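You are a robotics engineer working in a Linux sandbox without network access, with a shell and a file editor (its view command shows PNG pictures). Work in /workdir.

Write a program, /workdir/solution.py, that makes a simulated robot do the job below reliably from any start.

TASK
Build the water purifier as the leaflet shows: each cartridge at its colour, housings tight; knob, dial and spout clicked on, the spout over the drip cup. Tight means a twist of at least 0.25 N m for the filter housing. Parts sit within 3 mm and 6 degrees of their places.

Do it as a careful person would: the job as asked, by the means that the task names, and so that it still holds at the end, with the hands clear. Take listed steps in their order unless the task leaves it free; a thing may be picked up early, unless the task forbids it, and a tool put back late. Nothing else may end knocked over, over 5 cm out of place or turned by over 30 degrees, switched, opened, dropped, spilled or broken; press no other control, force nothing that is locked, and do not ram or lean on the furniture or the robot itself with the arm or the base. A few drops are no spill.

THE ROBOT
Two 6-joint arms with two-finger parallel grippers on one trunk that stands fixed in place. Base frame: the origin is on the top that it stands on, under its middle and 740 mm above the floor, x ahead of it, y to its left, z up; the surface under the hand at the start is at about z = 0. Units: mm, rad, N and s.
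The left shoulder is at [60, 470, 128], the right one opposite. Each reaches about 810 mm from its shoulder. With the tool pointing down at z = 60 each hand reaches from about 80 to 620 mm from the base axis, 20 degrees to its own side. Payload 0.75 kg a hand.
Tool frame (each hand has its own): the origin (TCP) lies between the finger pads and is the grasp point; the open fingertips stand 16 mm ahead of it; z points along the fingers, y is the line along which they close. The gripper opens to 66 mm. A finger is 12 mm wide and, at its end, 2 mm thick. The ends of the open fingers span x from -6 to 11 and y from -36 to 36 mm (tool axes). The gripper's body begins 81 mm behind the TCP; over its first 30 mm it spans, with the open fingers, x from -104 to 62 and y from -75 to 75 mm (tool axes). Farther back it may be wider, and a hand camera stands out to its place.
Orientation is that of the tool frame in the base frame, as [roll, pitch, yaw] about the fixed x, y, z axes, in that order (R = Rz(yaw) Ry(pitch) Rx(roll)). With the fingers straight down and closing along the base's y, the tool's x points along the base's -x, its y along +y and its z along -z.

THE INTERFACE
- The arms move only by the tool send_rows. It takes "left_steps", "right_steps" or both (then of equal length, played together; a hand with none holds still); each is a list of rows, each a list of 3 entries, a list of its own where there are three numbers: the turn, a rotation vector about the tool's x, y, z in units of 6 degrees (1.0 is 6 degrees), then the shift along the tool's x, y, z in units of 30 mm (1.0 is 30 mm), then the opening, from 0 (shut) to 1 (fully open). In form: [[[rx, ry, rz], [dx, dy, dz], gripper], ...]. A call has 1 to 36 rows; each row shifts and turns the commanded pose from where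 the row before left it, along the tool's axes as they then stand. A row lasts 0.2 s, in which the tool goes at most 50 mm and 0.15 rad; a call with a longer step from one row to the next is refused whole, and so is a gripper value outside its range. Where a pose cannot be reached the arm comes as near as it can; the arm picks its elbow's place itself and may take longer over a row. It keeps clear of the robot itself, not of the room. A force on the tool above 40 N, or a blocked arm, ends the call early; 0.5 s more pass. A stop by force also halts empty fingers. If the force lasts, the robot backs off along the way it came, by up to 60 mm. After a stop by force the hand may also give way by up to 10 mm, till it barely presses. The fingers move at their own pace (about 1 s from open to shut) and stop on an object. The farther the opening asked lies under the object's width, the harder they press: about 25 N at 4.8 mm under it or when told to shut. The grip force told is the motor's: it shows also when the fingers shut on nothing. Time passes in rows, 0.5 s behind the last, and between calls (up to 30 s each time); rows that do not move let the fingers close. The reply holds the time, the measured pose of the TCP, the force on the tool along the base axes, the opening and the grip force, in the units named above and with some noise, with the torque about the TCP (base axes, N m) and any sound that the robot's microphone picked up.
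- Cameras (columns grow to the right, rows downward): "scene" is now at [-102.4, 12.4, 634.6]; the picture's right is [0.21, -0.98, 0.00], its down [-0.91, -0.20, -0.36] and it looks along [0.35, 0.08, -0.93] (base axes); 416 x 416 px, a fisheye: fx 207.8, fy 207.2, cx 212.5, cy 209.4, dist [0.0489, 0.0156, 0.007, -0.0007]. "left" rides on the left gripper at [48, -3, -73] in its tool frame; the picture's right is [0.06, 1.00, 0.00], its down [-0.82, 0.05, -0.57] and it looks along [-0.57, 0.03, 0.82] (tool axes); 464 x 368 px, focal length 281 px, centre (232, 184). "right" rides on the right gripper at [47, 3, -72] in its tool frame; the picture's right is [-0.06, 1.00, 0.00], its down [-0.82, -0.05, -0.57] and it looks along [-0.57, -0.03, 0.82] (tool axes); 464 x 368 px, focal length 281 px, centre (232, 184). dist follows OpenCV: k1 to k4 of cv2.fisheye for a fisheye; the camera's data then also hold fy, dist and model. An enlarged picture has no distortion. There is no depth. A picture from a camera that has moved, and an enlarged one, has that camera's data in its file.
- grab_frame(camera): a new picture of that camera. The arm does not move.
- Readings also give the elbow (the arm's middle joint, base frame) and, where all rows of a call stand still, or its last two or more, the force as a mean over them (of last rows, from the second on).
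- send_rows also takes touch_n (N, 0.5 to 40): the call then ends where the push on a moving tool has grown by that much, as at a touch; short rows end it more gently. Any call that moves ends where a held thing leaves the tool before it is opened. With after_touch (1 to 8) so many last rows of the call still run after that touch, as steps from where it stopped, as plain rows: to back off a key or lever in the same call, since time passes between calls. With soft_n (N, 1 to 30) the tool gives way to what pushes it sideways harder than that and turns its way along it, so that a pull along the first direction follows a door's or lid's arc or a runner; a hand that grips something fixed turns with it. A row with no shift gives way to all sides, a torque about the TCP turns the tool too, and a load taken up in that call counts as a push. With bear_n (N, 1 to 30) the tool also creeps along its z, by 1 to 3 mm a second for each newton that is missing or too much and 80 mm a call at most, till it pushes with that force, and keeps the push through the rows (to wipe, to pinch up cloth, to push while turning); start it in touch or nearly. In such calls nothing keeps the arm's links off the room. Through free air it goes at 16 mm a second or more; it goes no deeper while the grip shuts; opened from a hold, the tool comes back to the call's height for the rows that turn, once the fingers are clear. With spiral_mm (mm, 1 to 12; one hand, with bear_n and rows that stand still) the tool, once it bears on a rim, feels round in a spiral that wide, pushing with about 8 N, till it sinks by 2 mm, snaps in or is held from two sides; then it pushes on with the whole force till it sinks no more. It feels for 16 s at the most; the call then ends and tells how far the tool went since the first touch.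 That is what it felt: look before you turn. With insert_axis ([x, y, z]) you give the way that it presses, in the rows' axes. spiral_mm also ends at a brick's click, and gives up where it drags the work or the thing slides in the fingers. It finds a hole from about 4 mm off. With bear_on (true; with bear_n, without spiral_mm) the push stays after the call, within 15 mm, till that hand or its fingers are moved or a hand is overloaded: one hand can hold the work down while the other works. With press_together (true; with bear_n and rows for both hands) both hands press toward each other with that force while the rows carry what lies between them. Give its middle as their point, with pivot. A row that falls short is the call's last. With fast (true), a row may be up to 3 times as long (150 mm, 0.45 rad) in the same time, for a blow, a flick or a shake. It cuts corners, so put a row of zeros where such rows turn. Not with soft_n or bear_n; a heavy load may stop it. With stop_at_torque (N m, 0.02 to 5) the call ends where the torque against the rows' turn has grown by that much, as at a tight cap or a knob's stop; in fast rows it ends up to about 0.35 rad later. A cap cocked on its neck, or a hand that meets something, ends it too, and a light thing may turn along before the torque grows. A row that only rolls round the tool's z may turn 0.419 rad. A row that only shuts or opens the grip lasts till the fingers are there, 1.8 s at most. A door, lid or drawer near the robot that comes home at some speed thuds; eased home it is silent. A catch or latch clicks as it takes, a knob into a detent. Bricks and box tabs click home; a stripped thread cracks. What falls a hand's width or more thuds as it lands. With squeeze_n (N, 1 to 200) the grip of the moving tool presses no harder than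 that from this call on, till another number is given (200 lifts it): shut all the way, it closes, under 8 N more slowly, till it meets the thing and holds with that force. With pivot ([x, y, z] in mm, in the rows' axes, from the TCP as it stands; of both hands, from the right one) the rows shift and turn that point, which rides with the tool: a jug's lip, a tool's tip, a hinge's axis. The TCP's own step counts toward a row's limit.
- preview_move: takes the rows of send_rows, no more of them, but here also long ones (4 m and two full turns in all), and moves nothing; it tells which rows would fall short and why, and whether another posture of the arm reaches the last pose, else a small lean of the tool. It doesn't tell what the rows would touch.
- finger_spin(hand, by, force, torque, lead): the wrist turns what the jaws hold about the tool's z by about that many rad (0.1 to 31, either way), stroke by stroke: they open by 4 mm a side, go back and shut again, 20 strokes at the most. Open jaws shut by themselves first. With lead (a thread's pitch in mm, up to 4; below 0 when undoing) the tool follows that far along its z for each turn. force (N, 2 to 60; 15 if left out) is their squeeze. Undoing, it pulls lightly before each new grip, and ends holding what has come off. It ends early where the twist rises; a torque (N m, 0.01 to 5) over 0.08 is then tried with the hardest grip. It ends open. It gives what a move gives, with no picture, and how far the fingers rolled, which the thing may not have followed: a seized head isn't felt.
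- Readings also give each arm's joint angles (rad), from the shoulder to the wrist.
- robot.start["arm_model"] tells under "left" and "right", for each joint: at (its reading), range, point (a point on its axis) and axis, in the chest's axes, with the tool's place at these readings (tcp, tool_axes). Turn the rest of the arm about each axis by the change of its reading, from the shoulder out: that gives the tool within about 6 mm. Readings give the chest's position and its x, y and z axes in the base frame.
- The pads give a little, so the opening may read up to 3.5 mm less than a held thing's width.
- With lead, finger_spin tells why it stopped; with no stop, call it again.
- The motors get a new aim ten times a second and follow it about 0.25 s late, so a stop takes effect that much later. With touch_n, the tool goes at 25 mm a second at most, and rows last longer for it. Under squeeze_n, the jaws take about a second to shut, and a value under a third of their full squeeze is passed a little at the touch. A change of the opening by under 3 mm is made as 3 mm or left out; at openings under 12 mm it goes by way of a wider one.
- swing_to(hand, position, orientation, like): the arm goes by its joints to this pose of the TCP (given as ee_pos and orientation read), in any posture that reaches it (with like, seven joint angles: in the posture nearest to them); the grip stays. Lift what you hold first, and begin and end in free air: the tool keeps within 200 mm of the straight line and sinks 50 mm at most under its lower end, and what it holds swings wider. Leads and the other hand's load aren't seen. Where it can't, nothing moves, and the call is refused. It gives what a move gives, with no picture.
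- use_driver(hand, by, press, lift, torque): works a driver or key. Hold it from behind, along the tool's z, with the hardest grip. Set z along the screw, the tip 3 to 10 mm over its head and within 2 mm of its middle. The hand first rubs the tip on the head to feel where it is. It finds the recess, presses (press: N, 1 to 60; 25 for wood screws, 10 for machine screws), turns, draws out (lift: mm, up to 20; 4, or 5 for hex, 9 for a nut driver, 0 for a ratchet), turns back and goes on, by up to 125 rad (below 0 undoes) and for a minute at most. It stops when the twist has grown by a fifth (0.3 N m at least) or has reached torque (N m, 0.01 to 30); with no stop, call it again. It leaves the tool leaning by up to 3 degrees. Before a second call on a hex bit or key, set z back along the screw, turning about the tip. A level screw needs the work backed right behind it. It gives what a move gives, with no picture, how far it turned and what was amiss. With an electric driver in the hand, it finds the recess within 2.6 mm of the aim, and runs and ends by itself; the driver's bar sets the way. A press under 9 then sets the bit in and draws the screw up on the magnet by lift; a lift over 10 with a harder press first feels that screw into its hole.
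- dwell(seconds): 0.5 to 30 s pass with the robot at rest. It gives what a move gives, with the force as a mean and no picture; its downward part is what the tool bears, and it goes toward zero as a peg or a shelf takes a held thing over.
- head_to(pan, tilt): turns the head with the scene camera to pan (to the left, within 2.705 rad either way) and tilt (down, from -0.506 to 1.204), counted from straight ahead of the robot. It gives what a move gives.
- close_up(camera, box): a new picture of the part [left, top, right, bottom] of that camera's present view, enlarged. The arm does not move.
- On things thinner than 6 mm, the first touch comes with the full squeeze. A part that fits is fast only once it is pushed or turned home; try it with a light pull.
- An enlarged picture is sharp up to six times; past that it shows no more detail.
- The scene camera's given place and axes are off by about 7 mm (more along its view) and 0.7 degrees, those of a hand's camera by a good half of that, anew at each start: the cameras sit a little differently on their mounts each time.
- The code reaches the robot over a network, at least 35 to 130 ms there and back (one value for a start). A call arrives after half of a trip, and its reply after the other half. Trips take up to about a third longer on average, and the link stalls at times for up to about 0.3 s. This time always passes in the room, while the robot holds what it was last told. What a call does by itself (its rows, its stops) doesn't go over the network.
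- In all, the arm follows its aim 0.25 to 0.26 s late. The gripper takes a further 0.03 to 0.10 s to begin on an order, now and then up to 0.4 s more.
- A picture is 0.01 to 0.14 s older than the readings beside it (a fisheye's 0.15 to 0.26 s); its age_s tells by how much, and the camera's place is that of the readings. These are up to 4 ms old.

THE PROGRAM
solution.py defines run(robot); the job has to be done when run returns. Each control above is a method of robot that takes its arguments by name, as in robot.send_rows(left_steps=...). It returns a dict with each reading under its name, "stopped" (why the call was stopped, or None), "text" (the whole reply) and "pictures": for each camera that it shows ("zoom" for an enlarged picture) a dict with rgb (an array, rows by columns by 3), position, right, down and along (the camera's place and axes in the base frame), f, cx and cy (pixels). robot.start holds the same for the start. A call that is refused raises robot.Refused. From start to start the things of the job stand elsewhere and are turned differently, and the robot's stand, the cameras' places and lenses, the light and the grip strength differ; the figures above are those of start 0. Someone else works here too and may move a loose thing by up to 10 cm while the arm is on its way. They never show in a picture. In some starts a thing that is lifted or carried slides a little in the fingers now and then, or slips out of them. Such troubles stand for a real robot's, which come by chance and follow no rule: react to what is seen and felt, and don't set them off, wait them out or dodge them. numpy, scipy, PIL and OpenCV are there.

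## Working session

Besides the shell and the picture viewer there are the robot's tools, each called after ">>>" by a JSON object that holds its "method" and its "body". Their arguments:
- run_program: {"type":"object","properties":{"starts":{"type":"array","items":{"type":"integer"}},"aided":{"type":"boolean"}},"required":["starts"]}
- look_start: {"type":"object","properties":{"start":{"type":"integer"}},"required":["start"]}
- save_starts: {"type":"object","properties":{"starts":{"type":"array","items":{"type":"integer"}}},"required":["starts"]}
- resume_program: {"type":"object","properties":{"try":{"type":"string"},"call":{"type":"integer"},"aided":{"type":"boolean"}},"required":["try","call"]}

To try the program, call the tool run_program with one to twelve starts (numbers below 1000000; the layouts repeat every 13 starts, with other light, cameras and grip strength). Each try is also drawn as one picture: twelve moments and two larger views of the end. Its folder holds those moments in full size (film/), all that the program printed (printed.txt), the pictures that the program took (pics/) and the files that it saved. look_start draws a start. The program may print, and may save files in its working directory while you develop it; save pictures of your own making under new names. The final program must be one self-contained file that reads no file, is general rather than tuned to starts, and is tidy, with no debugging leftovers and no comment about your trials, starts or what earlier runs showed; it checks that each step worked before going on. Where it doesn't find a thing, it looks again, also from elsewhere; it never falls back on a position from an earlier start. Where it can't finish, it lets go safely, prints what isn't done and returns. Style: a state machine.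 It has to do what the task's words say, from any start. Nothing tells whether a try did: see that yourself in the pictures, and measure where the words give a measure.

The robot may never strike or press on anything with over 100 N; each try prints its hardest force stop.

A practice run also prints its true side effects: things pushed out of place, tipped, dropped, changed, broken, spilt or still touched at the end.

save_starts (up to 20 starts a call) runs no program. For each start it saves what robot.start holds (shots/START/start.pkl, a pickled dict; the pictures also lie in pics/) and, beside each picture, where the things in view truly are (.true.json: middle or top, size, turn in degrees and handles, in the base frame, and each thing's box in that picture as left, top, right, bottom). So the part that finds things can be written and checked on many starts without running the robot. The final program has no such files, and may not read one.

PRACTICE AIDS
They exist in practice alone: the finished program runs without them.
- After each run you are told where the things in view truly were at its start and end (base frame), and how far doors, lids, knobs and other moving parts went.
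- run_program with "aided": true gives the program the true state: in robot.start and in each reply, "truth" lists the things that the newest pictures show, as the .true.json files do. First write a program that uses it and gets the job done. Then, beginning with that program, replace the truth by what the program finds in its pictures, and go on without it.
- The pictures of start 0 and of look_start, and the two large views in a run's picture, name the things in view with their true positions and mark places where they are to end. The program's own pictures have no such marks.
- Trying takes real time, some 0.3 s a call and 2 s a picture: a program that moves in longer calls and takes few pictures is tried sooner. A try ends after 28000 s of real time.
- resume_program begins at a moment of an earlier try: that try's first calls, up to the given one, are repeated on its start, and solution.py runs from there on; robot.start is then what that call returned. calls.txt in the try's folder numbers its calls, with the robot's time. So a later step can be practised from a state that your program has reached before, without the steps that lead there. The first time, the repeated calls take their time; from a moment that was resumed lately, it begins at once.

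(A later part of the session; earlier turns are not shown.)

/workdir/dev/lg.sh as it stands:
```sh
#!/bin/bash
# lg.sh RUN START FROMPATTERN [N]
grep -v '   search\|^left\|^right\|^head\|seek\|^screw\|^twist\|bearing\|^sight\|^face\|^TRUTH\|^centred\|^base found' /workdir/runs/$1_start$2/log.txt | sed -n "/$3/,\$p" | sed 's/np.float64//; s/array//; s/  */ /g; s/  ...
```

>>> {"method": "run_program", "body": {"starts": [89,93,94,95,96,97,98,99,100], "aided": true}}

```text
start 89: the program ran to its end; ended at 1405 s after 881 calls; force stops 0; side effects: none; picture: runs/060_start89/film.png
truly, at the start (base frame, mm): purifier base middle [357.0, -3.0, 28.0], turned -100.0 degrees; sealing ring middle [373.0, 223.0, 17.0], turned -86.0 degrees; sediment cartridge middle [171.0, -320.0, 48.0], turned -119.0 degrees; sealing ring middle [366.0, 313.0, 17.0], turned -86.0 degrees; carbon cartridge middle [195.0, -393.0, 48.0], turned 96.0 degrees; sealing ring middle [359.0, 402.0, 17.0], turned -86.0 degrees; membrane cartridge middle [297.0, -301.0, 48.0], turned 77.0 degrees; spout collar middle [203.0, 188.0, 5.0], turned -73.0 degrees; drip cup middle [251.0, -479.0, 11.0], turned 59.0 degrees; drip grille middle [277.0, 401.0, 5.0], turned 119.0 degrees; filter housing middle [462.0, -251.0, 29.0], turned 178.0 degrees; filter housing middle [370.0, -317.0, 29.0], turned 87.0 degrees; filter housing middle [480.0, -406.0, 29.0], turned 159.0 degrees; swan-neck spout middle [260.0, -231.0, 73.0], turned -89.0 degrees; flow knob middle [131.0, -218.0, 10.0], turned -12.0 degrees; month dial middle [143.0, -122.0, 7.0], turned -100.0 degrees
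truly, at the end (base frame, mm): purifier base middle [355.0, -3.0, 28.0], turned -99.0 degrees; sediment cartridge middle [407.0, 105.0, 90.0], turned 53.0 degrees; sealing ring middle [394.0, 22.0, 29.0], turned -118.0 degrees; carbon cartridge middle [393.0, 22.0, 90.0], turned 16.0 degrees; sealing ring middle [380.0, -60.0, 29.0], turned -102.0 degrees; membrane cartridge middle [380.0, -60.0, 90.0], turned 50.0 degrees; spout collar middle [368.0, -134.0, 31.0], turned -83.0 degrees; drip cup middle [300.0, -117.0, 37.0], turned -84.0 degrees; drip grille middle [300.0, -117.0, 47.0], turned -129.0 degrees; filter housing middle [407.0, 105.0, 87.0], turned -123.0 degrees; filter housing middle [380.0, -61.0, 87.0], turned 97.0 degrees; filter housing middle [393.0, 22.0, 87.0], turned 84.0 degrees; swan-neck spout middle [337.0, -127.0, 99.0], turned -102.0 degrees; flow knob middle [303.0, -44.0, 39.0], turned -130.0 degrees; month dial middle [330.0, 118.0, 36.0], turned 128.0 degrees; ribbed board middle [366.0, 312.0, 7.0], turned -86.0 degrees
setback: the sealing ring 3 has not caught on its head
setback: the right arm was stopped: stopped in row 7 (right hand): the held thing left the tool; the commanded pose is now the measured one
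the purifier is built

start 93: the program ran to its end; ended at 1372 s after 844 calls; force stops 0; side effects: none; picture: runs/060_start93/film.png
truly, at the start (base frame, mm): purifier base middle [301.0, -6.0, 28.0], turned -94.0 degrees; sealing ring middle [339.0, 240.0, 17.0], turned -92.0 degrees; sediment cartridge middle [306.0, -378.0, 48.0], turned -127.0 degrees; sealing ring middle [343.0, 330.0, 17.0], turned -92.0 degrees; carbon cartridge middle [278.0, -508.0, 48.0], turned -112.0 degrees; membrane cartridge middle [378.0, -318.0, 48.0], turned 9.0 degrees; spout collar middle [437.0, 26.0, 5.0], turned 36.0 degrees; drip cup middle [158.0, -49.0, 11.0], turned -156.0 degrees; drip grille middle [160.0, 108.0, 5.0], turned -17.0 degrees; filter housing middle [368.0, -227.0, 57.0], turned -88.0 degrees; filter housing middle [486.0, -342.0, 29.0], turned 0.0 degrees; filter housing middle [524.0, -465.0, 29.0], turned 176.0 degrees; swan-neck spout middle [210.0, -223.0, 73.0], turned -97.0 degrees; flow knob middle [335.0, -463.0, 10.0], turned -86.0 degrees; month dial middle [85.0, -239.0, 7.0], turned -165.0 degrees; peg block middle [233.0, -226.0, 14.0], turned -97.0 degrees
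truly, at the end (base frame, mm): purifier base middle [301.0, -6.0, 28.0], turned -95.0 degrees; sealing ring middle [338.0, 22.0, 29.0], turned -130.0 degrees; sediment cartridge middle [344.0, 105.0, 90.0], turned 115.0 degrees; carbon cartridge middle [337.0, 22.0, 90.0], turned -172.0 degrees; sealing ring middle [331.0, -62.0, 29.0], turned -159.0 degrees; membrane cartridge middle [330.0, -62.0, 90.0], turned 8.0 degrees; spout collar middle [325.0, -136.0, 31.0], turned 77.0 degrees; drip cup middle [255.0, -126.0, 37.0], turned 98.0 degrees; drip grille middle [254.0, -127.0, 47.0], turned -77.0 degrees; filter housing middle [337.0, 22.0, 87.0], turned 86.0 degrees; filter housing middle [331.0, -62.0, 87.0], turned 118.0 degrees; filter housing middle [344.0, 106.0, 87.0], turned 118.0 degrees; swan-neck spout middle [294.0, -132.0, 99.0], turned -97.0 degrees; flow knob middle [253.0, -52.0, 39.0], turned 125.0 degrees; month dial middle [266.0, 112.0, 36.0], turned 62.0 degrees; ribbed board middle [342.0, 329.0, 7.0], turned -92.0 degrees
setback: the filter housing 2 is not where it was
the purifier is built

start 94: the program ran to its end; ended at 1392 s after 863 calls; force stops 0; side effects: none; picture: runs/060_start94/film.png
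truly, at the start (base frame, mm): purifier base middle [274.0, 54.0, 28.0], turned 13.0 degrees; sealing ring middle [379.0, 265.0, 17.0], turned -90.0 degrees; sediment cartridge middle [352.0, -361.0, 48.0], turned 20.0 degrees; sealing ring middle [379.0, 355.0, 17.0], turned -90.0 degrees; carbon cartridge middle [291.0, -442.0, 48.0], turned -13.0 degrees; sealing ring middle [379.0, 445.0, 17.0], turned -90.0 degrees; membrane cartridge middle [299.0, -238.0, 48.0], turned -74.0 degrees; spout collar middle [483.0, 302.0, 5.0], turned -143.0 degrees; drip cup middle [582.0, -276.0, 11.0], turned 93.0 degrees; drip grille middle [171.0, 277.0, 5.0], turned -36.0 degrees; filter housing middle [476.0, -173.0, 29.0], turned -42.0 degrees; filter housing middle [423.0, -277.0, 57.0], turned -80.0 degrees; filter housing middle [454.0, -461.0, 29.0], turned -131.0 degrees; swan-neck spout middle [329.0, -147.0, 73.0], turned -103.0 degrees; flow knob middle [502.0, 19.0, 10.0], turned -160.0 degrees; month dial middle [127.0, -276.0, 7.0], turned 83.0 degrees
truly, at the end (base frame, mm): purifier base middle [274.0, 54.0, 28.0], turned 13.0 degrees; sealing ring middle [235.0, 80.0, 29.0], turned -72.0 degrees; sediment cartridge middle [154.0, 61.0, 90.0], turned 28.0 degrees; carbon cartridge middle [236.0, 80.0, 90.0], turned -131.0 degrees; sealing ring middle [318.0, 98.0, 29.0], turned -140.0 degrees; membrane cartridge middle [317.0, 99.0, 90.0], turned -21.0 degrees; spout collar middle [390.0, 115.0, 31.0], turned -54.0 degrees; drip cup middle [401.0, 46.0, 37.0], turned 158.0 degrees; drip grille middle [400.0, 46.0, 47.0], turned -45.0 degrees; filter housing middle [318.0, 99.0, 87.0], turned 98.0 degrees; filter housing middle [236.0, 80.0, 87.0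], turned 172.0 degrees; filter housing middle [154.0, 61.0, 87.0], turned 147.0 degrees; swan-neck spout middle [394.0, 85.0, 99.0], turned 8.0 degrees; flow knob middle [331.0, 22.0, 39.0], turned -104.0 degrees; month dial middle [171.0, -15.0, 36.0], turned 17.0 degrees; ribbed board middle [379.0, 355.0, 7.0], turned -90.0 degrees
setback: the right arm was stopped: stopped in row 8 (right hand): the held thing left the tool; the commanded pose is now the measured one
the purifier is built

start 95: the program ran to its end; ended at 1357 s after 835 calls; force stops 0; side effects: none; picture: runs/060_start95/film.png
truly, at the start (base frame, mm): purifier base middle [368.0, -38.0, 28.0], turned -89.0 degrees; sealing ring middle [353.0, 227.0, 17.0], turned -79.0 degrees; sediment cartridge middle [333.0, -438.0, 48.0], turned -56.0 degrees; sealing ring middle [336.0, 315.0, 17.0], turned -79.0 degrees; carbon cartridge middle [370.0, -507.0, 48.0], turned -167.0 degrees; sealing ring middle [319.0, 404.0, 17.0], turned -79.0 degrees; membrane cartridge middle [347.0, -369.0, 48.0], turned -92.0 degrees; spout collar middle [227.0, 102.0, 5.0], turned 127.0 degrees; drip cup middle [171.0, -83.0, 11.0], turned 148.0 degrees; drip grille middle [448.0, 306.0, 5.0], turned 99.0 degrees; filter housing middle [582.0, -209.0, 29.0], turned -19.0 degrees; filter housing middle [448.0, -290.0, 29.0], turned -119.0 degrees; filter housing middle [478.0, -428.0, 57.0], turned -86.0 degrees; swan-neck spout middle [270.0, -289.0, 73.0], turned -93.0 degrees; flow knob middle [243.0, -137.0, 10.0], turned 95.0 degrees; month dial middle [134.0, -207.0, 7.0], turned 164.0 degrees
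truly, at the end (base frame, mm): purifier base middle [368.0, -37.0, 28.0], turned -88.0 degrees; sealing ring middle [403.0, -90.0, 29.0], turned -165.0 degrees; sediment cartridge middle [399.0, 78.0, 90.0], turned -93.0 degrees; sealing ring middle [401.0, -6.0, 29.0], turned -110.0 degrees; carbon cartridge middle [401.0, -6.0, 90.0], turned -105.0 degrees; membrane cartridge middle [403.0, -89.0, 90.0], turned -62.0 degrees; spout collar middle [406.0, -164.0, 31.0], turned 117.0 degrees; drip cup middle [335.0, -161.0, 37.0], turned 17.0 degrees; drip grille middle [335.0, -160.0, 47.0], turned -35.0 degrees; filter housing middle [403.0, -90.0, 87.0], turned 96.0 degrees; filter housing middle [398.0, 78.0, 87.0], turned 71.0 degrees; filter housing middle [401.0, -6.0, 87.0], turned 133.0 degrees; swan-neck spout middle [374.0, -164.0, 99.0], turned -89.0 degrees; flow knob middle [325.0, -88.0, 39.0], turned -42.0 degrees; month dial middle [321.0, 76.0, 36.0], turned 33.0 degrees; ribbed board middle [336.0, 315.0, 7.0], turned -79.0 degrees
the purifier is built

start 96: the program ran to its end; ended at 1488 s after 915 calls; force stops 0; side effects: none; picture: runs/060_start96/film.png
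truly, at the start (base frame, mm): purifier base middle [401.0, -55.0, 28.0], turned -103.0 degrees; sealing ring middle [362.0, 173.0, 17.0], turned -90.0 degrees; sediment cartridge middle [377.0, -386.0, 48.0], turned -158.0 degrees; sealing ring middle [362.0, 263.0, 17.0], turned -90.0 degrees; carbon cartridge middle [348.0, -519.0, 48.0], turned -57.0 degrees; sealing ring middle [361.0, 353.0, 17.0], turned -90.0 degrees; membrane cartridge middle [426.0, -316.0, 48.0], turned -80.0 degrees; spout collar middle [189.0, 72.0, 5.0], turned 56.0 degrees; drip cup middle [198.0, -135.0, 11.0], turned -42.0 degrees; drip grille middle [600.0, 370.0, 5.0], turned -138.0 degrees; filter housing middle [535.0, -316.0, 29.0], turned -65.0 degrees; filter housing middle [501.0, -413.0, 29.0], turned 177.0 degrees; filter housing middle [486.0, -531.0, 29.0], turned -98.0 degrees; swan-neck spout middle [326.0, -274.0, 73.0], turned -90.0 degrees; flow knob middle [205.0, -48.0, 10.0], turned 6.0 degrees; month dial middle [237.0, -251.0, 7.0], turned 8.0 degrees
truly, at the end (base frame, mm): purifier base middle [399.0, -54.0, 28.0], turned -103.0 degrees; sealing ring middle [421.0, -113.0, 29.0], turned -31.0 degrees; sediment cartridge middle [457.0, 50.0, 90.0], turned -102.0 degrees; sealing ring middle [439.0, -31.0, 29.0], turned 164.0 degrees; carbon cartridge middle [438.0, -31.0, 90.0], turned -1.0 degrees; sealing ring middle [457.0, 50.0, 29.0], turned -132.0 degrees; membrane cartridge middle [421.0, -114.0, 90.0], turned -57.0 degrees; spout collar middle [405.0, -185.0, 31.0], turned 14.0 degrees; drip cup middle [336.0, -167.0, 37.0], turned -148.0 degrees; drip grille middle [336.0, -168.0, 47.0], turned -159.0 degrees; filter housing middle [421.0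, -113.0, 87.0], turned 123.0 degrees; filter housing middle [457.0, 51.0, 87.0], turned 143.0 degrees; filter housing middle [439.0, -31.0, 87.0], turned 33.0 degrees; swan-neck spout middle [375.0, -178.0, 99.0], turned -105.0 degrees; flow knob middle [345.0, -93.0, 39.0], turned -141.0 degrees; month dial middle [381.0, 68.0, 36.0], turned 116.0 degrees
setback: the right arm was stopped: out of reach
the purifier is built

start 97: the program ran to its end; ended at 1556 s after 964 calls; force stops 0; side effects: none; picture: runs/060_start97/film.png
truly, at the start (base frame, mm): purifier base middle [387.0, -44.0, 28.0], turned -82.0 degrees; sealing ring middle [392.0, 214.0, 17.0], turned -85.0 degrees; sediment cartridge middle [337.0, -382.0, 48.0], turned 146.0 degrees; sealing ring middle [384.0, 304.0, 17.0], turned -85.0 degrees; carbon cartridge middle [254.0, -598.0, 48.0], turned -47.0 degrees; sealing ring middle [376.0, 394.0, 17.0], turned -85.0 degrees; membrane cartridge middle [273.0, -380.0, 48.0], turned -94.0 degrees; spout collar middle [174.0, 41.0, 5.0], turned 81.0 degrees; drip cup middle [565.0, -440.0, 11.0], turned -61.0 degrees; drip grille middle [177.0, 168.0, 5.0], turned 68.0 degrees; filter housing middle [535.0, -332.0, 29.0], turned -180.0 degrees; filter housing middle [419.0, -380.0, 29.0], turned 82.0 degrees; filter housing middle [365.0, -561.0, 29.0], turned 51.0 degrees; swan-neck spout middle [228.0, -272.0, 73.0], turned -85.0 degrees; flow knob middle [197.0, -358.0, 10.0], turned 136.0 degrees; month dial middle [217.0, -85.0, 7.0], turned 123.0 degrees
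truly, at the end (base frame, mm): purifier base middle [386.0, -44.0, 28.0], turned -82.0 degrees; sealing ring middle [427.0, -92.0, 29.0], turned 142.0 degrees; sediment cartridge middle [404.0, 74.0, 90.0], turned 31.0 degrees; sealing ring middle [415.0, -9.0, 29.0], turned -129.0 degrees; carbon cartridge middle [415.0, -9.0, 90.0], turned 59.0 degrees; membrane cartridge middle [427.0, -92.0, 90.0], turned -75.0 degrees; spout collar middle [437.0, -165.0, 31.0], turned 51.0 degrees; drip cup middle [367.0, -170.0, 37.0], turned -150.0 degrees; drip grille middle [367.0, -170.0, 47.0], turned -13.0 degrees; filter housing middle [404.0, 74.0, 87.0], turned 10.0 degrees; filter housing middle [427.0, -92.0, 87.0], turned 113.0 degrees; filter housing middle [415.0, -9.0, 87.0], turned 51.0 degrees; swan-neck spout middle [407.0, -170.0, 99.0], turned -81.0 degrees; flow knob middle [349.0, -99.0, 39.0], turned -18.0 degrees; month dial middle [327.0, 64.0, 36.0], turned 67.0 degrees; ribbed board middle [384.0, 304.0, 7.0], turned -85.0 degrees
setback: the flow knob has slid in the fingers
setback: the drip grille has slid in the fingers
setback: the spout collar is not in the fingers
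setback: the spout collar is not where it was
the purifier is built

start 98: the program ran to its end; ended at 1731 s after 1069 calls; force stops 0; side effects: none; picture: runs/060_start98/film.png
truly, at the start (base frame, mm): purifier base middle [266.0, 8.0, 28.0], turned -170.0 degrees; sealing ring middle [353.0, 317.0, 17.0], turned -81.0 degrees; sediment cartridge middle [373.0, -270.0, 48.0], turned -103.0 degrees; sealing ring middle [338.0, 406.0, 17.0], turned -81.0 degrees; carbon cartridge middle [311.0, -445.0, 48.0], turned 77.0 degrees; sealing ring middle [324.0, 495.0, 17.0], turned -81.0 degrees; membrane cartridge middle [475.0, -229.0, 48.0], turned -67.0 degrees; spout collar middle [225.0, 378.0, 5.0], turned 157.0 degrees; drip cup middle [196.0, -198.0, 11.0], turned -99.0 degrees; drip grille middle [485.0, 167.0, 5.0], turned -178.0 degrees; filter housing middle [502.0, -117.0, 29.0], turned -102.0 degrees; filter housing middle [623.0, -239.0, 29.0], turned -51.0 degrees; filter housing middle [463.0, -360.0, 57.0], turned -124.0 degrees; swan-neck spout middle [316.0, -147.0, 73.0], turned -109.0 degrees; flow knob middle [215.0, -303.0, 10.0], turned -153.0 degrees; month dial middle [199.0, -410.0, 7.0], turned -120.0 degrees
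truly, at the end (base frame, mm): purifier base middle [266.0, 8.0, 28.0], turned -170.0 degrees; sealing ring middle [219.0, -35.0, 29.0], turned -43.0 degrees; sediment cartridge middle [384.0, -5.0, 90.0], turned -79.0 degrees; sealing ring middle [303.0, -20.0, 29.0], turned -166.0 degrees; carbon cartridge middle [302.0, -20.0, 90.0], turned 126.0 degrees; membrane cartridge middle [220.0, -34.0, 90.0], turned -72.0 degrees; spout collar middle [147.0, -48.0, 31.0], turned 176.0 degrees; drip cup middle [137.0, 22.0, 37.0], turned -79.0 degrees; drip grille middle [137.0, 22.0, 47.0], turned -123.0 degrees; filter housing middle [385.0, -5.0, 87.0], turned 84.0 degrees; filter housing middle [220.0, -35.0, 87.0], turned 43.0 degrees; filter housing middle [302.0, -20.0, 87.0], turned 112.0 degrees; swan-neck spout middle [142.0, -18.0, 99.0], turned -171.0 degrees; flow knob middle [210.0, 43.0, 39.0], turned -144.0 degrees; month dial middle [371.0, 72.0, 36.0], turned 121.0 degrees; ribbed board middle [338.0, 407.0, 7.0], turned -81.0 degrees
setback: the drip cup has slid in the fingers
setback: the drip cup has slid in the fingers
setback: the drip cup has slid in the fingers
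setback: the drip cup has slid in the fingers
setback: the drip cup is not where it was
setback: the drip cup is not where it was
setback: the drip grille is not where it was
the purifier is built

start 99: the program ran to its end; ended at 1389 s after 810 calls; force stops 0; side effects: none; picture: runs/060_start99/film.png
truly, at the start (base frame, mm): purifier base middle [265.0, 42.0, 28.0], turned -179.0 degrees; sealing ring middle [303.0, 270.0, 17.0], turned -61.0 degrees; sediment cartridge middle [181.0, -259.0, 48.0], turned -74.0 degrees; sealing ring middle [259.0, 348.0, 17.0], turned -61.0 degrees; carbon cartridge middle [310.0, -446.0, 48.0], turned 37.0 degrees; sealing ring middle [215.0, 427.0, 17.0], turned -61.0 degrees; membrane cartridge middle [257.0, -288.0, 48.0], turned -115.0 degrees; spout collar middle [217.0, 168.0, 5.0], turned -49.0 degrees; drip cup middle [215.0, -374.0, 11.0], turned 154.0 degrees; drip grille middle [396.0, 353.0, 5.0], turned -85.0 degrees; filter housing middle [383.0, -158.0, 29.0], turned -57.0 degrees; filter housing middle [429.0, -303.0, 29.0], turned 160.0 degrees; filter housing middle [444.0, -401.0, 57.0], turned -96.0 degrees; swan-neck spout middle [251.0, -159.0, 73.0], turned -117.0 degrees; flow knob middle [281.0, -84.0, 10.0], turned 46.0 degrees; month dial middle [127.0, -136.0, 7.0], turned 40.0 degrees
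truly, at the end (base frame, mm): purifier base middle [265.0, 43.0, 28.0], turned -179.0 degrees; sediment cartridge middle [381.0, 10.0, 90.0], turned -144.0 degrees; sealing ring middle [297.0, 9.0, 29.0], turned -142.0 degrees; carbon cartridge middle [297.0, 10.0, 90.0], turned 4.0 degrees; sealing ring middle [212.0, 8.0, 29.0], turned -16.0 degrees; membrane cartridge middle [213.0, 9.0, 90.0], turned -174.0 degrees; spout collar middle [139.0, 7.0, 31.0], turned 17.0 degrees; drip cup middle [142.0, 77.0, 37.0], turned 59.0 degrees; drip grille middle [143.0, 77.0, 47.0], turned -169.0 degrees; filter housing middle [213.0, 8.0, 87.0], turned 155.0 degrees; filter housing middle [381.0, 10.0, 87.0], turned 94.0 degrees; filter housing middle [297.0, 9.0, 87.0], turned 151.0 degrees; swan-neck spout middle [138.0, 38.0, 99.0], turned -178.0 degrees; flow knob middle [216.0, 86.0, 39.0], turned -17.0 degrees; month dial middle [380.0, 88.0, 36.0], turned 134.0 degrees; ribbed board middle [258.0, 348.0, 7.0], turned -61.0 degrees
setback: the filter housing 2 is not where it was
setback: the filter housing 3 has slid in the fingers
the purifier is built

start 100: the program ran to its end; ended at 1413 s after 889 calls; force stops 0; side effects: none; picture: runs/060_start100/film.png
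truly, at the start (base frame, mm): purifier base middle [327.0, -36.0, 28.0], turned 3.0 degrees; sealing ring middle [423.0, 181.0, 17.0], turned -95.0 degrees; sediment cartridge middle [316.0, -404.0, 48.0], turned -72.0 degrees; sealing ring middle [432.0, 271.0, 17.0], turned -95.0 degrees; carbon cartridge middle [255.0, -433.0, 48.0], turned -88.0 degrees; sealing ring middle [440.0, 360.0, 17.0], turned -95.0 degrees; membrane cartridge middle [317.0, -299.0, 48.0], turned 81.0 degrees; spout collar middle [310.0, 142.0, 5.0], turned 127.0 degrees; drip cup middle [235.0, -280.0, 11.0], turned -179.0 degrees; drip grille middle [223.0, 337.0, 5.0], turned -138.0 degrees; filter housing middle [346.0, -172.0, 57.0], turned -97.0 degrees; filter housing middle [421.0, -318.0, 29.0], turned -98.0 degrees; filter housing middle [405.0, -482.0, 29.0], turned -176.0 degrees; swan-neck spout middle [229.0, -182.0, 73.0], turned -103.0 degrees; flow knob middle [513.0, -340.0, 10.0], turned -134.0 degrees; month dial middle [136.0, -244.0, 7.0], turned -30.0 degrees
truly, at the end (base frame, mm): purifier base middle [327.0, -39.0, 28.0], turned 2.0 degrees; sealing ring middle [379.0, -4.0, 29.0], turned -108.0 degrees; sediment cartridge middle [211.0, -9.0, 90.0], turned -92.0 degrees; sealing ring middle [295.0, -7.0, 29.0], turned -168.0 degrees; carbon cartridge middle [295.0, -7.0, 90.0], turned -37.0 degrees; membrane cartridge middle [378.0, -4.0, 90.0], turned 84.0 degrees; spout collar middle [453.0, -2.0, 31.0], turned -146.0 degrees; drip cup middle [450.0, -71.0, 37.0], turned 137.0 degrees; drip grille middle [449.0, -70.0, 47.0], turned 153.0 degrees; filter housing middle [295.0, -7.0, 87.0], turned 112.0 degrees; filter housing middle [211.0, -9.0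, 87.0], turned 89.0 degrees; filter housing middle [379.0, -4.0, 87.0], turned 115.0 degrees; swan-neck spout middle [452.0, -32.0, 99.0], turned -1.0 degrees; flow knob middle [377.0, -82.0, 39.0], turned -82.0 degrees; month dial middle [214.0, -87.0, 36.0], turned -11.0 degrees; ribbed board middle [431.0, 271.0, 7.0], turned -95.0 degrees
the purifier is built
```

```bash
cd /workdir/dev; ./lg.sh 060 98 'PLAN drip cup' 70 | cut -c1-250
```

```text
PLAN drip cup right merit 1.24 (([270., 200.]), (0.0)) leans 37 37 from [ 195.85 -195.13 -0.04] truth [-1.8 0.8 -0. 0.1 0. ]
666:approach 668:locate 670:grasp grasp err 0.8 opening 52.5 force 31.5 shift [-1.94 -1.1 -1.81]
675:lift grip 0.75/0.73 vis 0.76 [ 0.36 0.28 -0.23 -0.53 0.55 -1.72] opening 52.5 truth [ 0. -1.1 -2.4 0.5 0. ] before [-0. -0.3 -4.1 0.1 0. ]
678:bring 679:align grip 0.89/0.93 vis 0.83 [ 1.2 8.4 -1.05 -12.89 0.52 -12.93] opening 52.5 truth [ 0.3 1.9 16.4 8.3 0. ] before [ 0.1 -0.7 -2. 0.2 0. ]
TROUBLE align the drip cup has slid in the fingers
681:withdraw grip 0.88/0.94 vis 0.79 [-0.05 -0.66 0.03 -0.02 -0.11 -0.97] opening 52.5 truth [ 0.4 1. 17. 8.1 0. ] before [ 0.5 1.8 16.3 8.7 0. ]
684:bring 686:align grip 0.63/0.65 vis 0.72 [-0.93 -7.87 0.84 8.45 -0.08 14.93] opening 52.5 truth [ 0.9 -2.6 -1.8 82. 82. ] before [ 0.8 -19.8 0.1 89.9 82. ]
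TROUBLE align the drip cup has slid in the fingers
688:withdraw grip 0.66/0.67 vis 0.76 [-0.11 -0.08 0.07 -0.09 -0.1 0.01] opening 52.5 truth [ 0.6 -2.5 -1.8 82. 82. ] before [ 0.7 -2.4 -1.7 82.1 82. ]
691:bring 692:align grip 0.70/0.64 vis 0.76 [-0.13 -0.03 0.09 2.08 -0.43 0.17] opening 52.5 truth [-0.3 -1.9 -2. 0.2 0. ] before [-0.2 -0.3 -0.6 0.2 0. ]
694:set_down down to -2 [ 1.3 -0.61 -1.84] [1.3, 0.9, -0.3]
696:release 698:inspect 700:survey 709:plan PLAN drip cup right merit 1.24 (([270., 200.]), (0.0)) leans 36 37 from [ 471.05 -121.53 -1.84] truth [-0.3 -3.5 -1.8 0.6 0. ]
709:approach 711:locate 713:grasp grasp err 0.4 opening 52.8 force 31.5 shift [-0.86 -0.03 -0.29]
720:lift grip 0.70/0.66 vis 0.79 [-0.26 -0.74 0.21 -0.99 0.11 1.39] opening 52.8 truth [ 0.7 -1.7 -2.6 0.5 0. ] before [ 0.2 -3.2 -2. 0.6 0. ]
723:bring 724:align grip 0.67/0.62 vis 0.78 [ 0.38 0.82 -0.29 0.57 0.05 -0.35] opening 52.8 truth [ 1.3 -1.3 -1.8 0.9 0. ] before [ 1.5 -0.7 -1.8 0.1 0. ]
726:set_down down to -2 [-0.54 -0.15 -0.31] [-3.8, -8.7, -1.7]
728:release 730:inspect 732:survey 741:plan PLAN drip cup left merit 1.03 seat leans 37 37 from [270.14 200.8 -2.01] truth [ 0.9 -0.5 -2. 0.1 0. ]
741:approach 743:locate 745:grasp grasp err 0.7 opening 52.8 force 31.7 shift [-0.73 0.2 0.1 ]
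750:lift grip 0.91/0.95 vis 0.91 [ 1.39 9.55 -1.3 -15.4 -1.09 -5.61] opening 52.8 truth [-8.9 1.3 12.2 9.7 0. ] before [-0.5 -1.4 -1.8 0. 0. ]
753:bring 754:align grip 0.74/0.70 vis 0.73 [-1.78 -9.86 1.32 13.41 1.84 7.73] opening 52.8 truth [-1. -1.8 -0.6 79.8 79. ] before [13.5 -3.4 -6.7 89.6 79. ]
TROUBLE align the drip cup has slid in the fingers
756:withdraw grip 0.73/0.70 vis 0.77 [-0.07 -0.04 0.06 -0.01 0.13 0.07] opening 52.8 truth [-0.9 -1.6 -0.7 79.8 79. ] before [-0.9 -1.8 -0.6 79.8 79. ]
759:bring 760:align grip 0.77/0.76 vis 0.77 [ 0.21 0.47 -0.19 0.95 -0.81 -0.03] opening 52.8 truth [ 0.5 -0.9 -1.4 0.9 1. ] before [-0.5 -1.6 -0.8 0.4 1. ]
762:set_down down to -2 [-0.19 -0.23 -0.58] [-0.8, 0.2, -0.4]
764:release 766:inspect 768:survey 777:plan PLAN drip cup left merit 1.03 seat leans 37 37 from [270.11 199.75 -1.4 ] truth [-0.2 -0.6 -1.4 0.1 0. ]
777:approach 779:locate 781:grasp grasp err 0.6 opening 52.8 force 31.6 shift [-0.06 0.59 -0.79]
785:lift grip 0.84/0.91 vis 0.85 [ 1.39 9.08 -1.37 -16.66 -1.67 -6.23] opening 52.8 truth [-8.9 1.6 12.9 9.6 0. ] before [-0. -2.1 -2.5 0.3 0. ]
788:bring 789:align grip 0.71/0.67 vis 0.73 [-1.94 -9.28 1.32 14. 2.34 7.69] opening 52.8 truth [-0.2 -1.4 -0.5 80.3 80. ] before [14.7 -3.7 -7.1 89.6 80. ]
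TROUBLE align the drip cup has slid in the fingers
791:withdraw grip 0.72/0.69 vis 0.76 [-0.05 -0.04 0.04 0.03 -0.02 0.06] opening 52.8 truth [-0.2 -1.4 -0.5 80.3 80. ] before [-0.1 -1.4 -0.4 80.3 80. ]
794:bring 795:align grip 0.69/0.68 vis 0.76 [-0.12 -0.05 0.11 0.29 0.28 -0.1 ] opening 52.8 truth [-1.1 -1.3 0.3 89.6 89. ] before [-1. -1.6 0. 89.7 89. ]
797:set_down down to -2 [ 0.9 -0.53 0.54] [-1.4, 2.0, 1.9]
down to -2 [ 0.8 -0.68 0.54] [-2.0, 0.9, 2.3]
800:release 802:inspect 804:survey BENCH off [('drip cup', None)]
813:search 822:visit 824:review TROUBLE review the drip cup is not where it was
826:retreat 829:choose 829:survey BENCH off [('drip cup', None)]
838:search 840:visit 841:review fallen: level 0.27 leaning 0.45 [213.4 -30. -28.7 179.1 90. ] [216. -31.3 -28.5 149.3 90. ]
TROUBLE review the drip cup is not where it was
843:retreat 846:choose 846:survey 855:visit 856:review fallen: level 0.95 leaning 0.95 [ 1. -1.3 0. 89.6 90. ] [ 1. -1.3 0. 89.6 90. ]
858:plan PLAN drip cup left merit 1.04 seat leans 47 43 from [262.38 193.98 26.93] truth [ 1. -1.3 0. 89.6 90. ]
858:approach 860:locate fallen: level 0.69 leaning 0.65 [-0.4 -2. -0.4 90.7 90. ] [-1.1 -2.1 -1.4 90.7 90. ]
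862:grasp grasp err 1.0 opening 52.8 force 31.7 shift [-1.89 0.23 -0.28]
866:lift grip 0.68/0.74 vis 0.76 [ 0.24 -1.22 -0.21 -0.5 0.13 -1.83] opening 52.8 truth [ 0.3 -1.8 0.1 89.8 90. ] before [-1.3 -2.1 -0.7 91. 90. ]
869:bring 870:align grip 0.74/0.79 vis 0.76 [ 0.84 0.85 -0.82 -0.41 -0.43 0.52] opening 52.8 truth [-0.7 -1. 0. 1.7 1. ] before [ 0.1 -0.7 0.1 0.4 1. ]
873:insert down to -2 [-1.49 -0.61 0.56] [-1.3, 1.9, 0.0]
down to -2 [-1.51 -0.82 0.56] [0.2, 0.5, 1.5]
876:release 878:inspect 880:choose 880:survey 889:plan PLAN drip grille left merit 1.18 seat leans 31 31 from [487.48 167.36 -0.06] truth [ 2.1 -2.7 -0.6 0.1 0. ]
889:approach 891:locate TROUBLE locate the drip grille is not where it was
893:retreat 896:choose 896:survey 905:visit 906:review fallen: level 0.96 leaning 0.96 [ 1.2 -2.1 -3.4 0.2 0. ] [ 0.9 -2. -2.7 0.3 0. ]
908:plan PLAN drip grille left merit 1.14 seat leans 31 31 from [424.32 233.73 -2.92] truth [ 1.2 -2.1 -3.4 0.2 0. ]
908:approach 910:locate fallen: level 0.95 leaning 0.95 [ 0.6 -2.1 -2.9 0.5 0. ] [ 0.5 -2.1 -2.9 0.6 0. ]
912:grasp grasp err 0.7 opening 44.9 force 32.1 shift [ 0.04 -0.19 0.1 ]
915:lift grip 0.88/0.90 vis 0.75 [-0. -0.35 -0.01 -0.5 -0.3 -0.22] opening 44.9 truth [ 0.6 -2.4 -1.6 0.5 0. ] before [ 1. -2.6 -2. 0.1 0. ]
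918:bring 919:align grip 0.89/0.95 vis 0.75 [-0.15 -0.28 0.11 -1.27 0.49 0.05] opening 44.9 truth [-0.1 -0.7 -0.3 0.1 1. ] before [-0.2 0.6 -0.9 0.3 1. ]
922:insert down to 0 [-0.45 -1.37 2.25] [0.5, -1.3, 1.3]
down to 0 [-0.61 -1.09 2.12] [-0.5, 1.4, 2.2]
927:release 929:inspect 931:choose 931:survey 940:plan PLAN spout collar left merit 2.32 (([270., 200.]), (0.0)) leans 0 0 from [227.8 378.64 -0.05] truth [ 3.2 -1.5 -0. 0. 0. ]
940:approach 942:locate 944:grasp grasp err 0.6 opening 34.3 force 31.6 shift [-0.27 0.24 -0.8 ]
953:lift grip 0.71/0.65 vis 0.79 [ 0.69 0.25 0. -0.61 0.46 -0.7 ] opening 34.3 truth [ 0.8 -1.8 -0.4 0.8 0. ] before [ 0. -1.4 -1.1 0. 0. ]
956:bring 957:align grip 0.75/0.69 vis 0.79 [-0.74 -0.83 -0.01 0.17 -0.2 -0.46] opening 34.3 truth [ 0.2 -1. -0.4 0.9 1. ] before [ 0.5 -1. -0.9 0.2 1. ]
959:set_down down to -2 [ 0.2 -1.14 -0. ] [-1.6, 1.4, 3.3]
961:release 963:inspect 965:survey 974:plan PLAN spout collar right merit 0.36 seat leans 37 37 from [271.04 199.25 -0.36] truth [ 0.7 -1.1 -0.4 0.4 0. ]
974:approach 976:locate 978:grasp grasp err 0.5 opening 34.6 force 31.8 shift [0.36 0.89 0.52]
982:lift grip 0.77/0.76 vis 0.79 [-0.18 0.2 0.18 1.97 0.53 -0.01] opening 34.6 truth [ 1. -1.9 -0.3 0.6 1. ] before [ 1.8 -0.4 0.8 0.3 1. ]
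985:bring 986:align grip 0.78/0.76 vis 0.80 [-0.11 -0.39 0.02 -2.32 -0.55 0.37] opening 34.6 truth [-0.3 -0.8 -0.9 0.1 1. ] before [-0.8 -2.8 -2. 0.4 1. ]
989:insert down to 18 [-0.83 0.41 17.34] [-0.4, 2.2, -0.3]
down to -2 [0.59 1.95 0.69] [-0.4, -1.8, 1.3]
down to -2 [0.32 1.87 0.51] [-1.2, -1.4, 2.4]
997:release 999:inspect 1001:choose 1001:survey 1010:plan PLAN spout right merit 1.29 seat leans 27 31 from [ 349.35 -156.25 11.79] truth [-1.1 -0.7 -0.7 3.5 4. ]
1010:approach 1012:locate support False 0.98 0.36 [ 0.23 0.35 -0.06]
```

```bash
cd /workdir/dev; ./lg.sh 059 86 'retreat' 70 | cut -c1-230; grep -B8 -A6 "out of reach" ../runs/060_start96/log.txt | cut -c1-220 | head -40
```

```text
753:retreat 756:choose 756:survey  ! 757 None ['heard: thud']
TROUBLE survey the drip cup has come off its seat
765:retreat 765:choose 765:survey BENCH off [('drip cup', ([-186.3, -387.3, 48.1, 121.4, 180. ]))]
773:visit 773:plan PLAN drip cup left merit 0.55 (([479., 320.]), (0.0)) leans 12 25 from [119.35 75.58 64.81] truth [-186.3 -387.3 48.1 121.4 180. ]
773:approach 775:locate fallen: level 0.62 leaning 0.62 [-176.9 -380.3 26. 2.9 180. ] [-176.3 -381. 24.4 9.9 180. ]
777:plan PLAN drip cup left merit 1.16 seat leans 34 31 from [137.51 80.32 25.99] truth [-176.9 -380.3 26. 2.9 180. ]
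777:approach 779:locate fallen: level 0.54 leaning 0.48 [-168. -375.9 19.3 1.3 180. ] [-165.2 -373. 21.7 5.3 180. ]
781:plan TROUBLE plan no hand can bring the drip cup to its place
781:retreat 781:choose 781:survey BENCH off [('drip cup', ([-182.7, -386.6, 41.8, 157. , 180. ]))]
790:visit 790:plan PLAN drip cup left merit 0.72 (([497.78, 327.78]), (-135.00000000000003)) leans 41 34 from [127.85 74.54 62.97] truth [-182.7 -386.6 41.8 157. 180. ]
790:approach 792:locate fallen: level 0.74 leaning 0.63 [-173. -376.4 26.6 1.4 180. ] [-173. -378.2 23.4 5.4 180. ]
794:plan PLAN drip cup left merit 1.17 seat leans 25 24 from [141.73 84.3 26.65] truth [-173. -376.4 26.6 1.4 180. ]
794:approach 796:locate fallen: level 0.52 leaning 0.54 [-167.5 -372. 25.1 1.5 180. ] [-169.5 -376.8 19.9 1.8 180. ]
798:grasp grasp err 0.8 opening 0.0 force 24.3 shift [-0.85 -1.05 1.39]
TROUBLE grasp the drip cup is not in the fingers
802:retreat 805:review fallen: level 0.57 leaning 0.51 [-168.2 -373.8 23.5 0.5 180. ] [-166.8 -371.3 26. 2.1 180. ]
807:plan PLAN drip cup left merit 1.09 seat leans 31 31 from [146.68 87.23 23.48] truth [-168.2 -373.8 23.5 0.5 180. ]
807:approach 809:locate fallen: level 0.61 leaning 0.69 [-168.6 -378.5 24.6 1.5 180. ] [-170.9 -380.7 23.7 6. 180. ]
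811:plan PLAN drip cup left merit 1.06 seat leans 24 24 from [146.02 82.54 24.56] truth [-168.6 -378.5 24.6 1.5 180. ]
811:approach 813:locate fallen: level 0.73 leaning 0.72 [-172.5 -380.3 26.4 0.4 180. ] [-173.9 -381.4 25.9 15.3 180. ]
815:grasp grasp err 0.5 opening 0.0 force 26.1 shift [-0.82 1.24 -1.61]
TROUBLE grasp the drip cup is not in the fingers
820:retreat 823:review fallen: level 0.78 leaning 0.78 [-173.4 -380.5 27. 0.2 180. ] [-173.6 -380.6 26.7 1.7 180. ]
825:inspect 827:choose 827:survey TROUBLE survey the drip cup has come off its seat
836:retreat 838:choose 838:survey BENCH off [('drip cup', ([-180.8, -384.3, 26. , 180. , 180. ]))]
846:visit 846:plan PLAN drip cup left merit 0.57 (([490., 331.]), (-90.00000000000001)) leans 48 42 from [134.08 76.64 48.02] truth [-180.8 -384.3 26. 180. 180. ]
846:approach 848:locate fallen: level 0.26 leaning 0.42 [-168.5 -381.7 26.6 178.5 180. ] [-172.8 -383.2 20.8 154.6 180. ]
TROUBLE locate the drip cup is not where it was
850:retreat 853:choose 853:survey BENCH off [('drip cup', ([-182.2, -386.9, 45.5, 133.9, 180. ]))]
862:visit 862:plan PLAN drip cup left merit 0.97 (([501., 320.]), (180.0)) leans 39 5 from [129.85 66.61 64.12] truth [-182.2 -386.9 45.5 133.9 180. ]
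862:approach 864:locate fallen: level 0.33 leaning 0.35 [-171.6 -374.8 22.4 0.8 180. ] [-196. -379.9 52.5 141.1 180. ]
TROUBLE locate the drip cup is not where it was
866:retreat 869:choose 869:survey 878:visit 879:review fallen: level 0.89 leaning 0.89 [ -6. -0.4 -0.4 179.8 180. ] [ -6. -0.4 -0.4 179.7 180. ]
881:plan PLAN drip cup left merit 1.10 (([482.22, 312.22]), (44.99999999999999)) leans 43 47 from [308.9 460.53 21.56] truth [ -6. -0.4 -0.4 179.8 180. ]
881:approach 883:locate fallen: level 0.76 leaning 0.75 [ -6.1 -0.3 -0.8 179.4 180. ] [ -5.1 -0.4 0.9 179. 180. ]
885:grasp grasp err 0.9 opening 52.8 force 32.7 shift [ 0.2 -0.03 -0.1 ]
888:lift grip 0.98/0.98 vis 0.81 [-0.45 1.93 -0.41 -0.07 0.17 1.63] opening 52.8 truth [ -6.5 -0. -2.7 177.8 180. ] before [ -5.4 -0.3 -1.5 179.6 180. ]
891:bring 892:align grip 1.00/1.00 vis 0.81 [ 0.84 -0.07 0.74 -0.02 -0.34 -1.61] opening 52.8 truth [-3.2 2. -1.2 90.1 88. ] before [-2.6 3.2 -2.2 90.1 88. ]
894:set_down down to -2 [ 0.52 -0.78 -0. ] [1.0, -0.9, -0.8]
896:release 898:inspect 900:survey 909:plan PLAN drip cup left merit 1.14 seat leans 53 37 from [483.3 312.15 26.58] truth [-3.6 2. -0.4 90. 90. ]
909:approach 911:locate fallen: level 0.62 leaning 0.62 [-4.8 -0.1 -1. 90.6 90. ] [-4.4 0.5 -0.8 90.5 90. ]
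913:grasp grasp err 0.6 opening 53.2 force 33.1 shift [-0.43 -0.04 1.2 ]
918:lift grip 0.63/0.63 vis 0.84 [ 0.07 -0.12 -0.02 0.91 0.89 0.64] opening 53.2 truth [-4.8 0.6 -1.1 90.7 90. ] before [-5.6 1.2 -0.1 90.6 90. ]
921:bring 922:align grip 0.70/0.71 vis 0.84 [ 0.8 -0.44 0.68 0.07 -0.84 -0.09] opening 53.2 truth [-1.4 -2.5 -0.9 1.4 0. ] before [-2. -1.9 -1. 0.2 0. ]
925:insert down to -2 [-0.41 0.87 -0.35] [1.0, 0.4, 0.7]
929:release 931:inspect 933:choose 933:survey 942:visit 943:review fallen: level 0.95 leaning 0.95 [ -5.4 0.6 -2.1 179.2 180. ] [ -5.4 0.6 -1.9 178.7 180. ]
945:plan PLAN drip grille left merit 1.02 (([410. , 375.5]), (90.0)) leans 38 53 from [396.78 413.14 7.44] truth [ -5.4 0.6 -2.1 179.2 180. ]
945:approach 947:locate fallen: level 0.83 leaning 0.85 [ -6.2 0.7 -1.5 179.7 180. ] [ -6.3 0.7 -1.7 179. 180. ]
949:grasp grasp err 0.3 opening 44.8 force 33.4 shift [-0.07 0.48 0.02]
952:lift grip 0.96/0.96 vis 0.81 [-0.35 -1.17 -0.26 2.2 -0.12 2.74] opening 44.8 truth [ -6.3 1. -2. 178.7 179. ] before [ -3. 1.5 -1.1 180. 179. ]
955:bring 956:align grip 0.87/0.87 vis 0.81 [-0.37 -1.07 -0.28 0.14 0.24 -0.07] opening 44.8 truth [-4.7 2. -1.1 89.4 92. ] before [-4.4 2.1 -1.1 90.5 92. ]
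958:set_down down to -2 [ 1.12 -1.08 -0.94] [2.8, -1.7, 1.1]
960:release 962:inspect 964:survey 973:plan PLAN drip grille left merit 1.42 seat leans 51 37 from [410.84 372.5 22.56] truth [-5.6 0.7 -0.3 88.5 90. ]
973:approach 975:locate fallen: level 0.90 leaning 0.89 [-5.3 -2.6 -0.7 90.4 90. ] [-5.2 -1.2 -0.1 91.6 90. ]
977:grasp grasp err 0.5 opening 45.2 force 33.2 shift [ 0.71 -0. -0.5 ]
982:lift grip 0.91/0.91 vis 0.78 [ 1.18 -1.82 0.9 0.41 0.85 -0.43] opening 45.2 truth [-3.8 -1.8 -1.6 91.8 89. ] before [-4.6 -2.5 -1.7 90. 89. ]
985:bring 986:align grip 0.91/0.91 vis 0.75 [ 1.21 0.65 0.96 0.22 -0.65 -0.65] opening 45.2 truth [-1.9 -2.7 -1.4 1.8 2. ] before [-2.5 -2.3 -2. 0.2 2. ]
989:insert down to 0 [ 0.69 -2.59 3.84] [1.4, -1.1, 0.5]
down to 0 [ 0.53 -2.37 3.64] [-0.2, 0.9, 2.0]
993:release 995:inspect 997:tamp tamp [-0.51 1.61 0.63] 36.0
1011:inspect 
   seek 0.78 0.78 0.77 0.74 0.75 0.78 0.78 0.78 0.78 0.77
sight month dial found 0.73/0.78 w0.70 vis 1.00 [0.06 0.04 0.   0.26 0.97 0.16] truth [-0.6  2.7  0.1  0.   0. ]
-- 649 grasp 1152 real 1136
grasp err 0.9 opening 38.8 force 32.7 shift [-0.37 -0.43  0.33]
-- 652 lift 1158 real 1138
   seek 0.67 0.67 0.72 0.68 0.74 0.67 0.67 0.64 0.71 0.61 0.76 0.67
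grip 0.66/0.67 vis 0.71 [ 0.02 -0.74 -0.01 -1.03  0.34  0.2 ] opening 38.8 truth [-0.1  2.4  0.1  0.9  0. ] before [0.3 1.6 0.7 0.2 0. ]
-- 655 bring 1160 real 1141
   ! 657 None ['right hand out of reach, approached as far as the arm can: row 6 (row 6: joint 6 at its end (1 is at the shoulder); short by 6.0 mm and 0.035 rad)']
TROUBLE bring the right arm was stopped: out of reach
-- 658 withdraw 1169 real 1146
   seek 0.68 0.62 0.65 0.70 0.65 0.66 0.66 0.64 0.68 0.67 0.68 0.66
grip 0.65/0.68 vis 0.71 [ 0.02  0.87 -0.   -0.29  0.15 -1.27] opening 38.8 truth [ 3.3 -0.8  0.1 25.6 26. ] before [ 3.9  0.2 -0.5 24.9 26. ]
-- 661 bring 1169 real 1148
-- 662 align 1173 real 1150
base found 0.98 vis 0.09 [ 0.01 -0.02 -0.09 -0.89 -0.54  0.51] sd [0.12 0.18 0.44]
```

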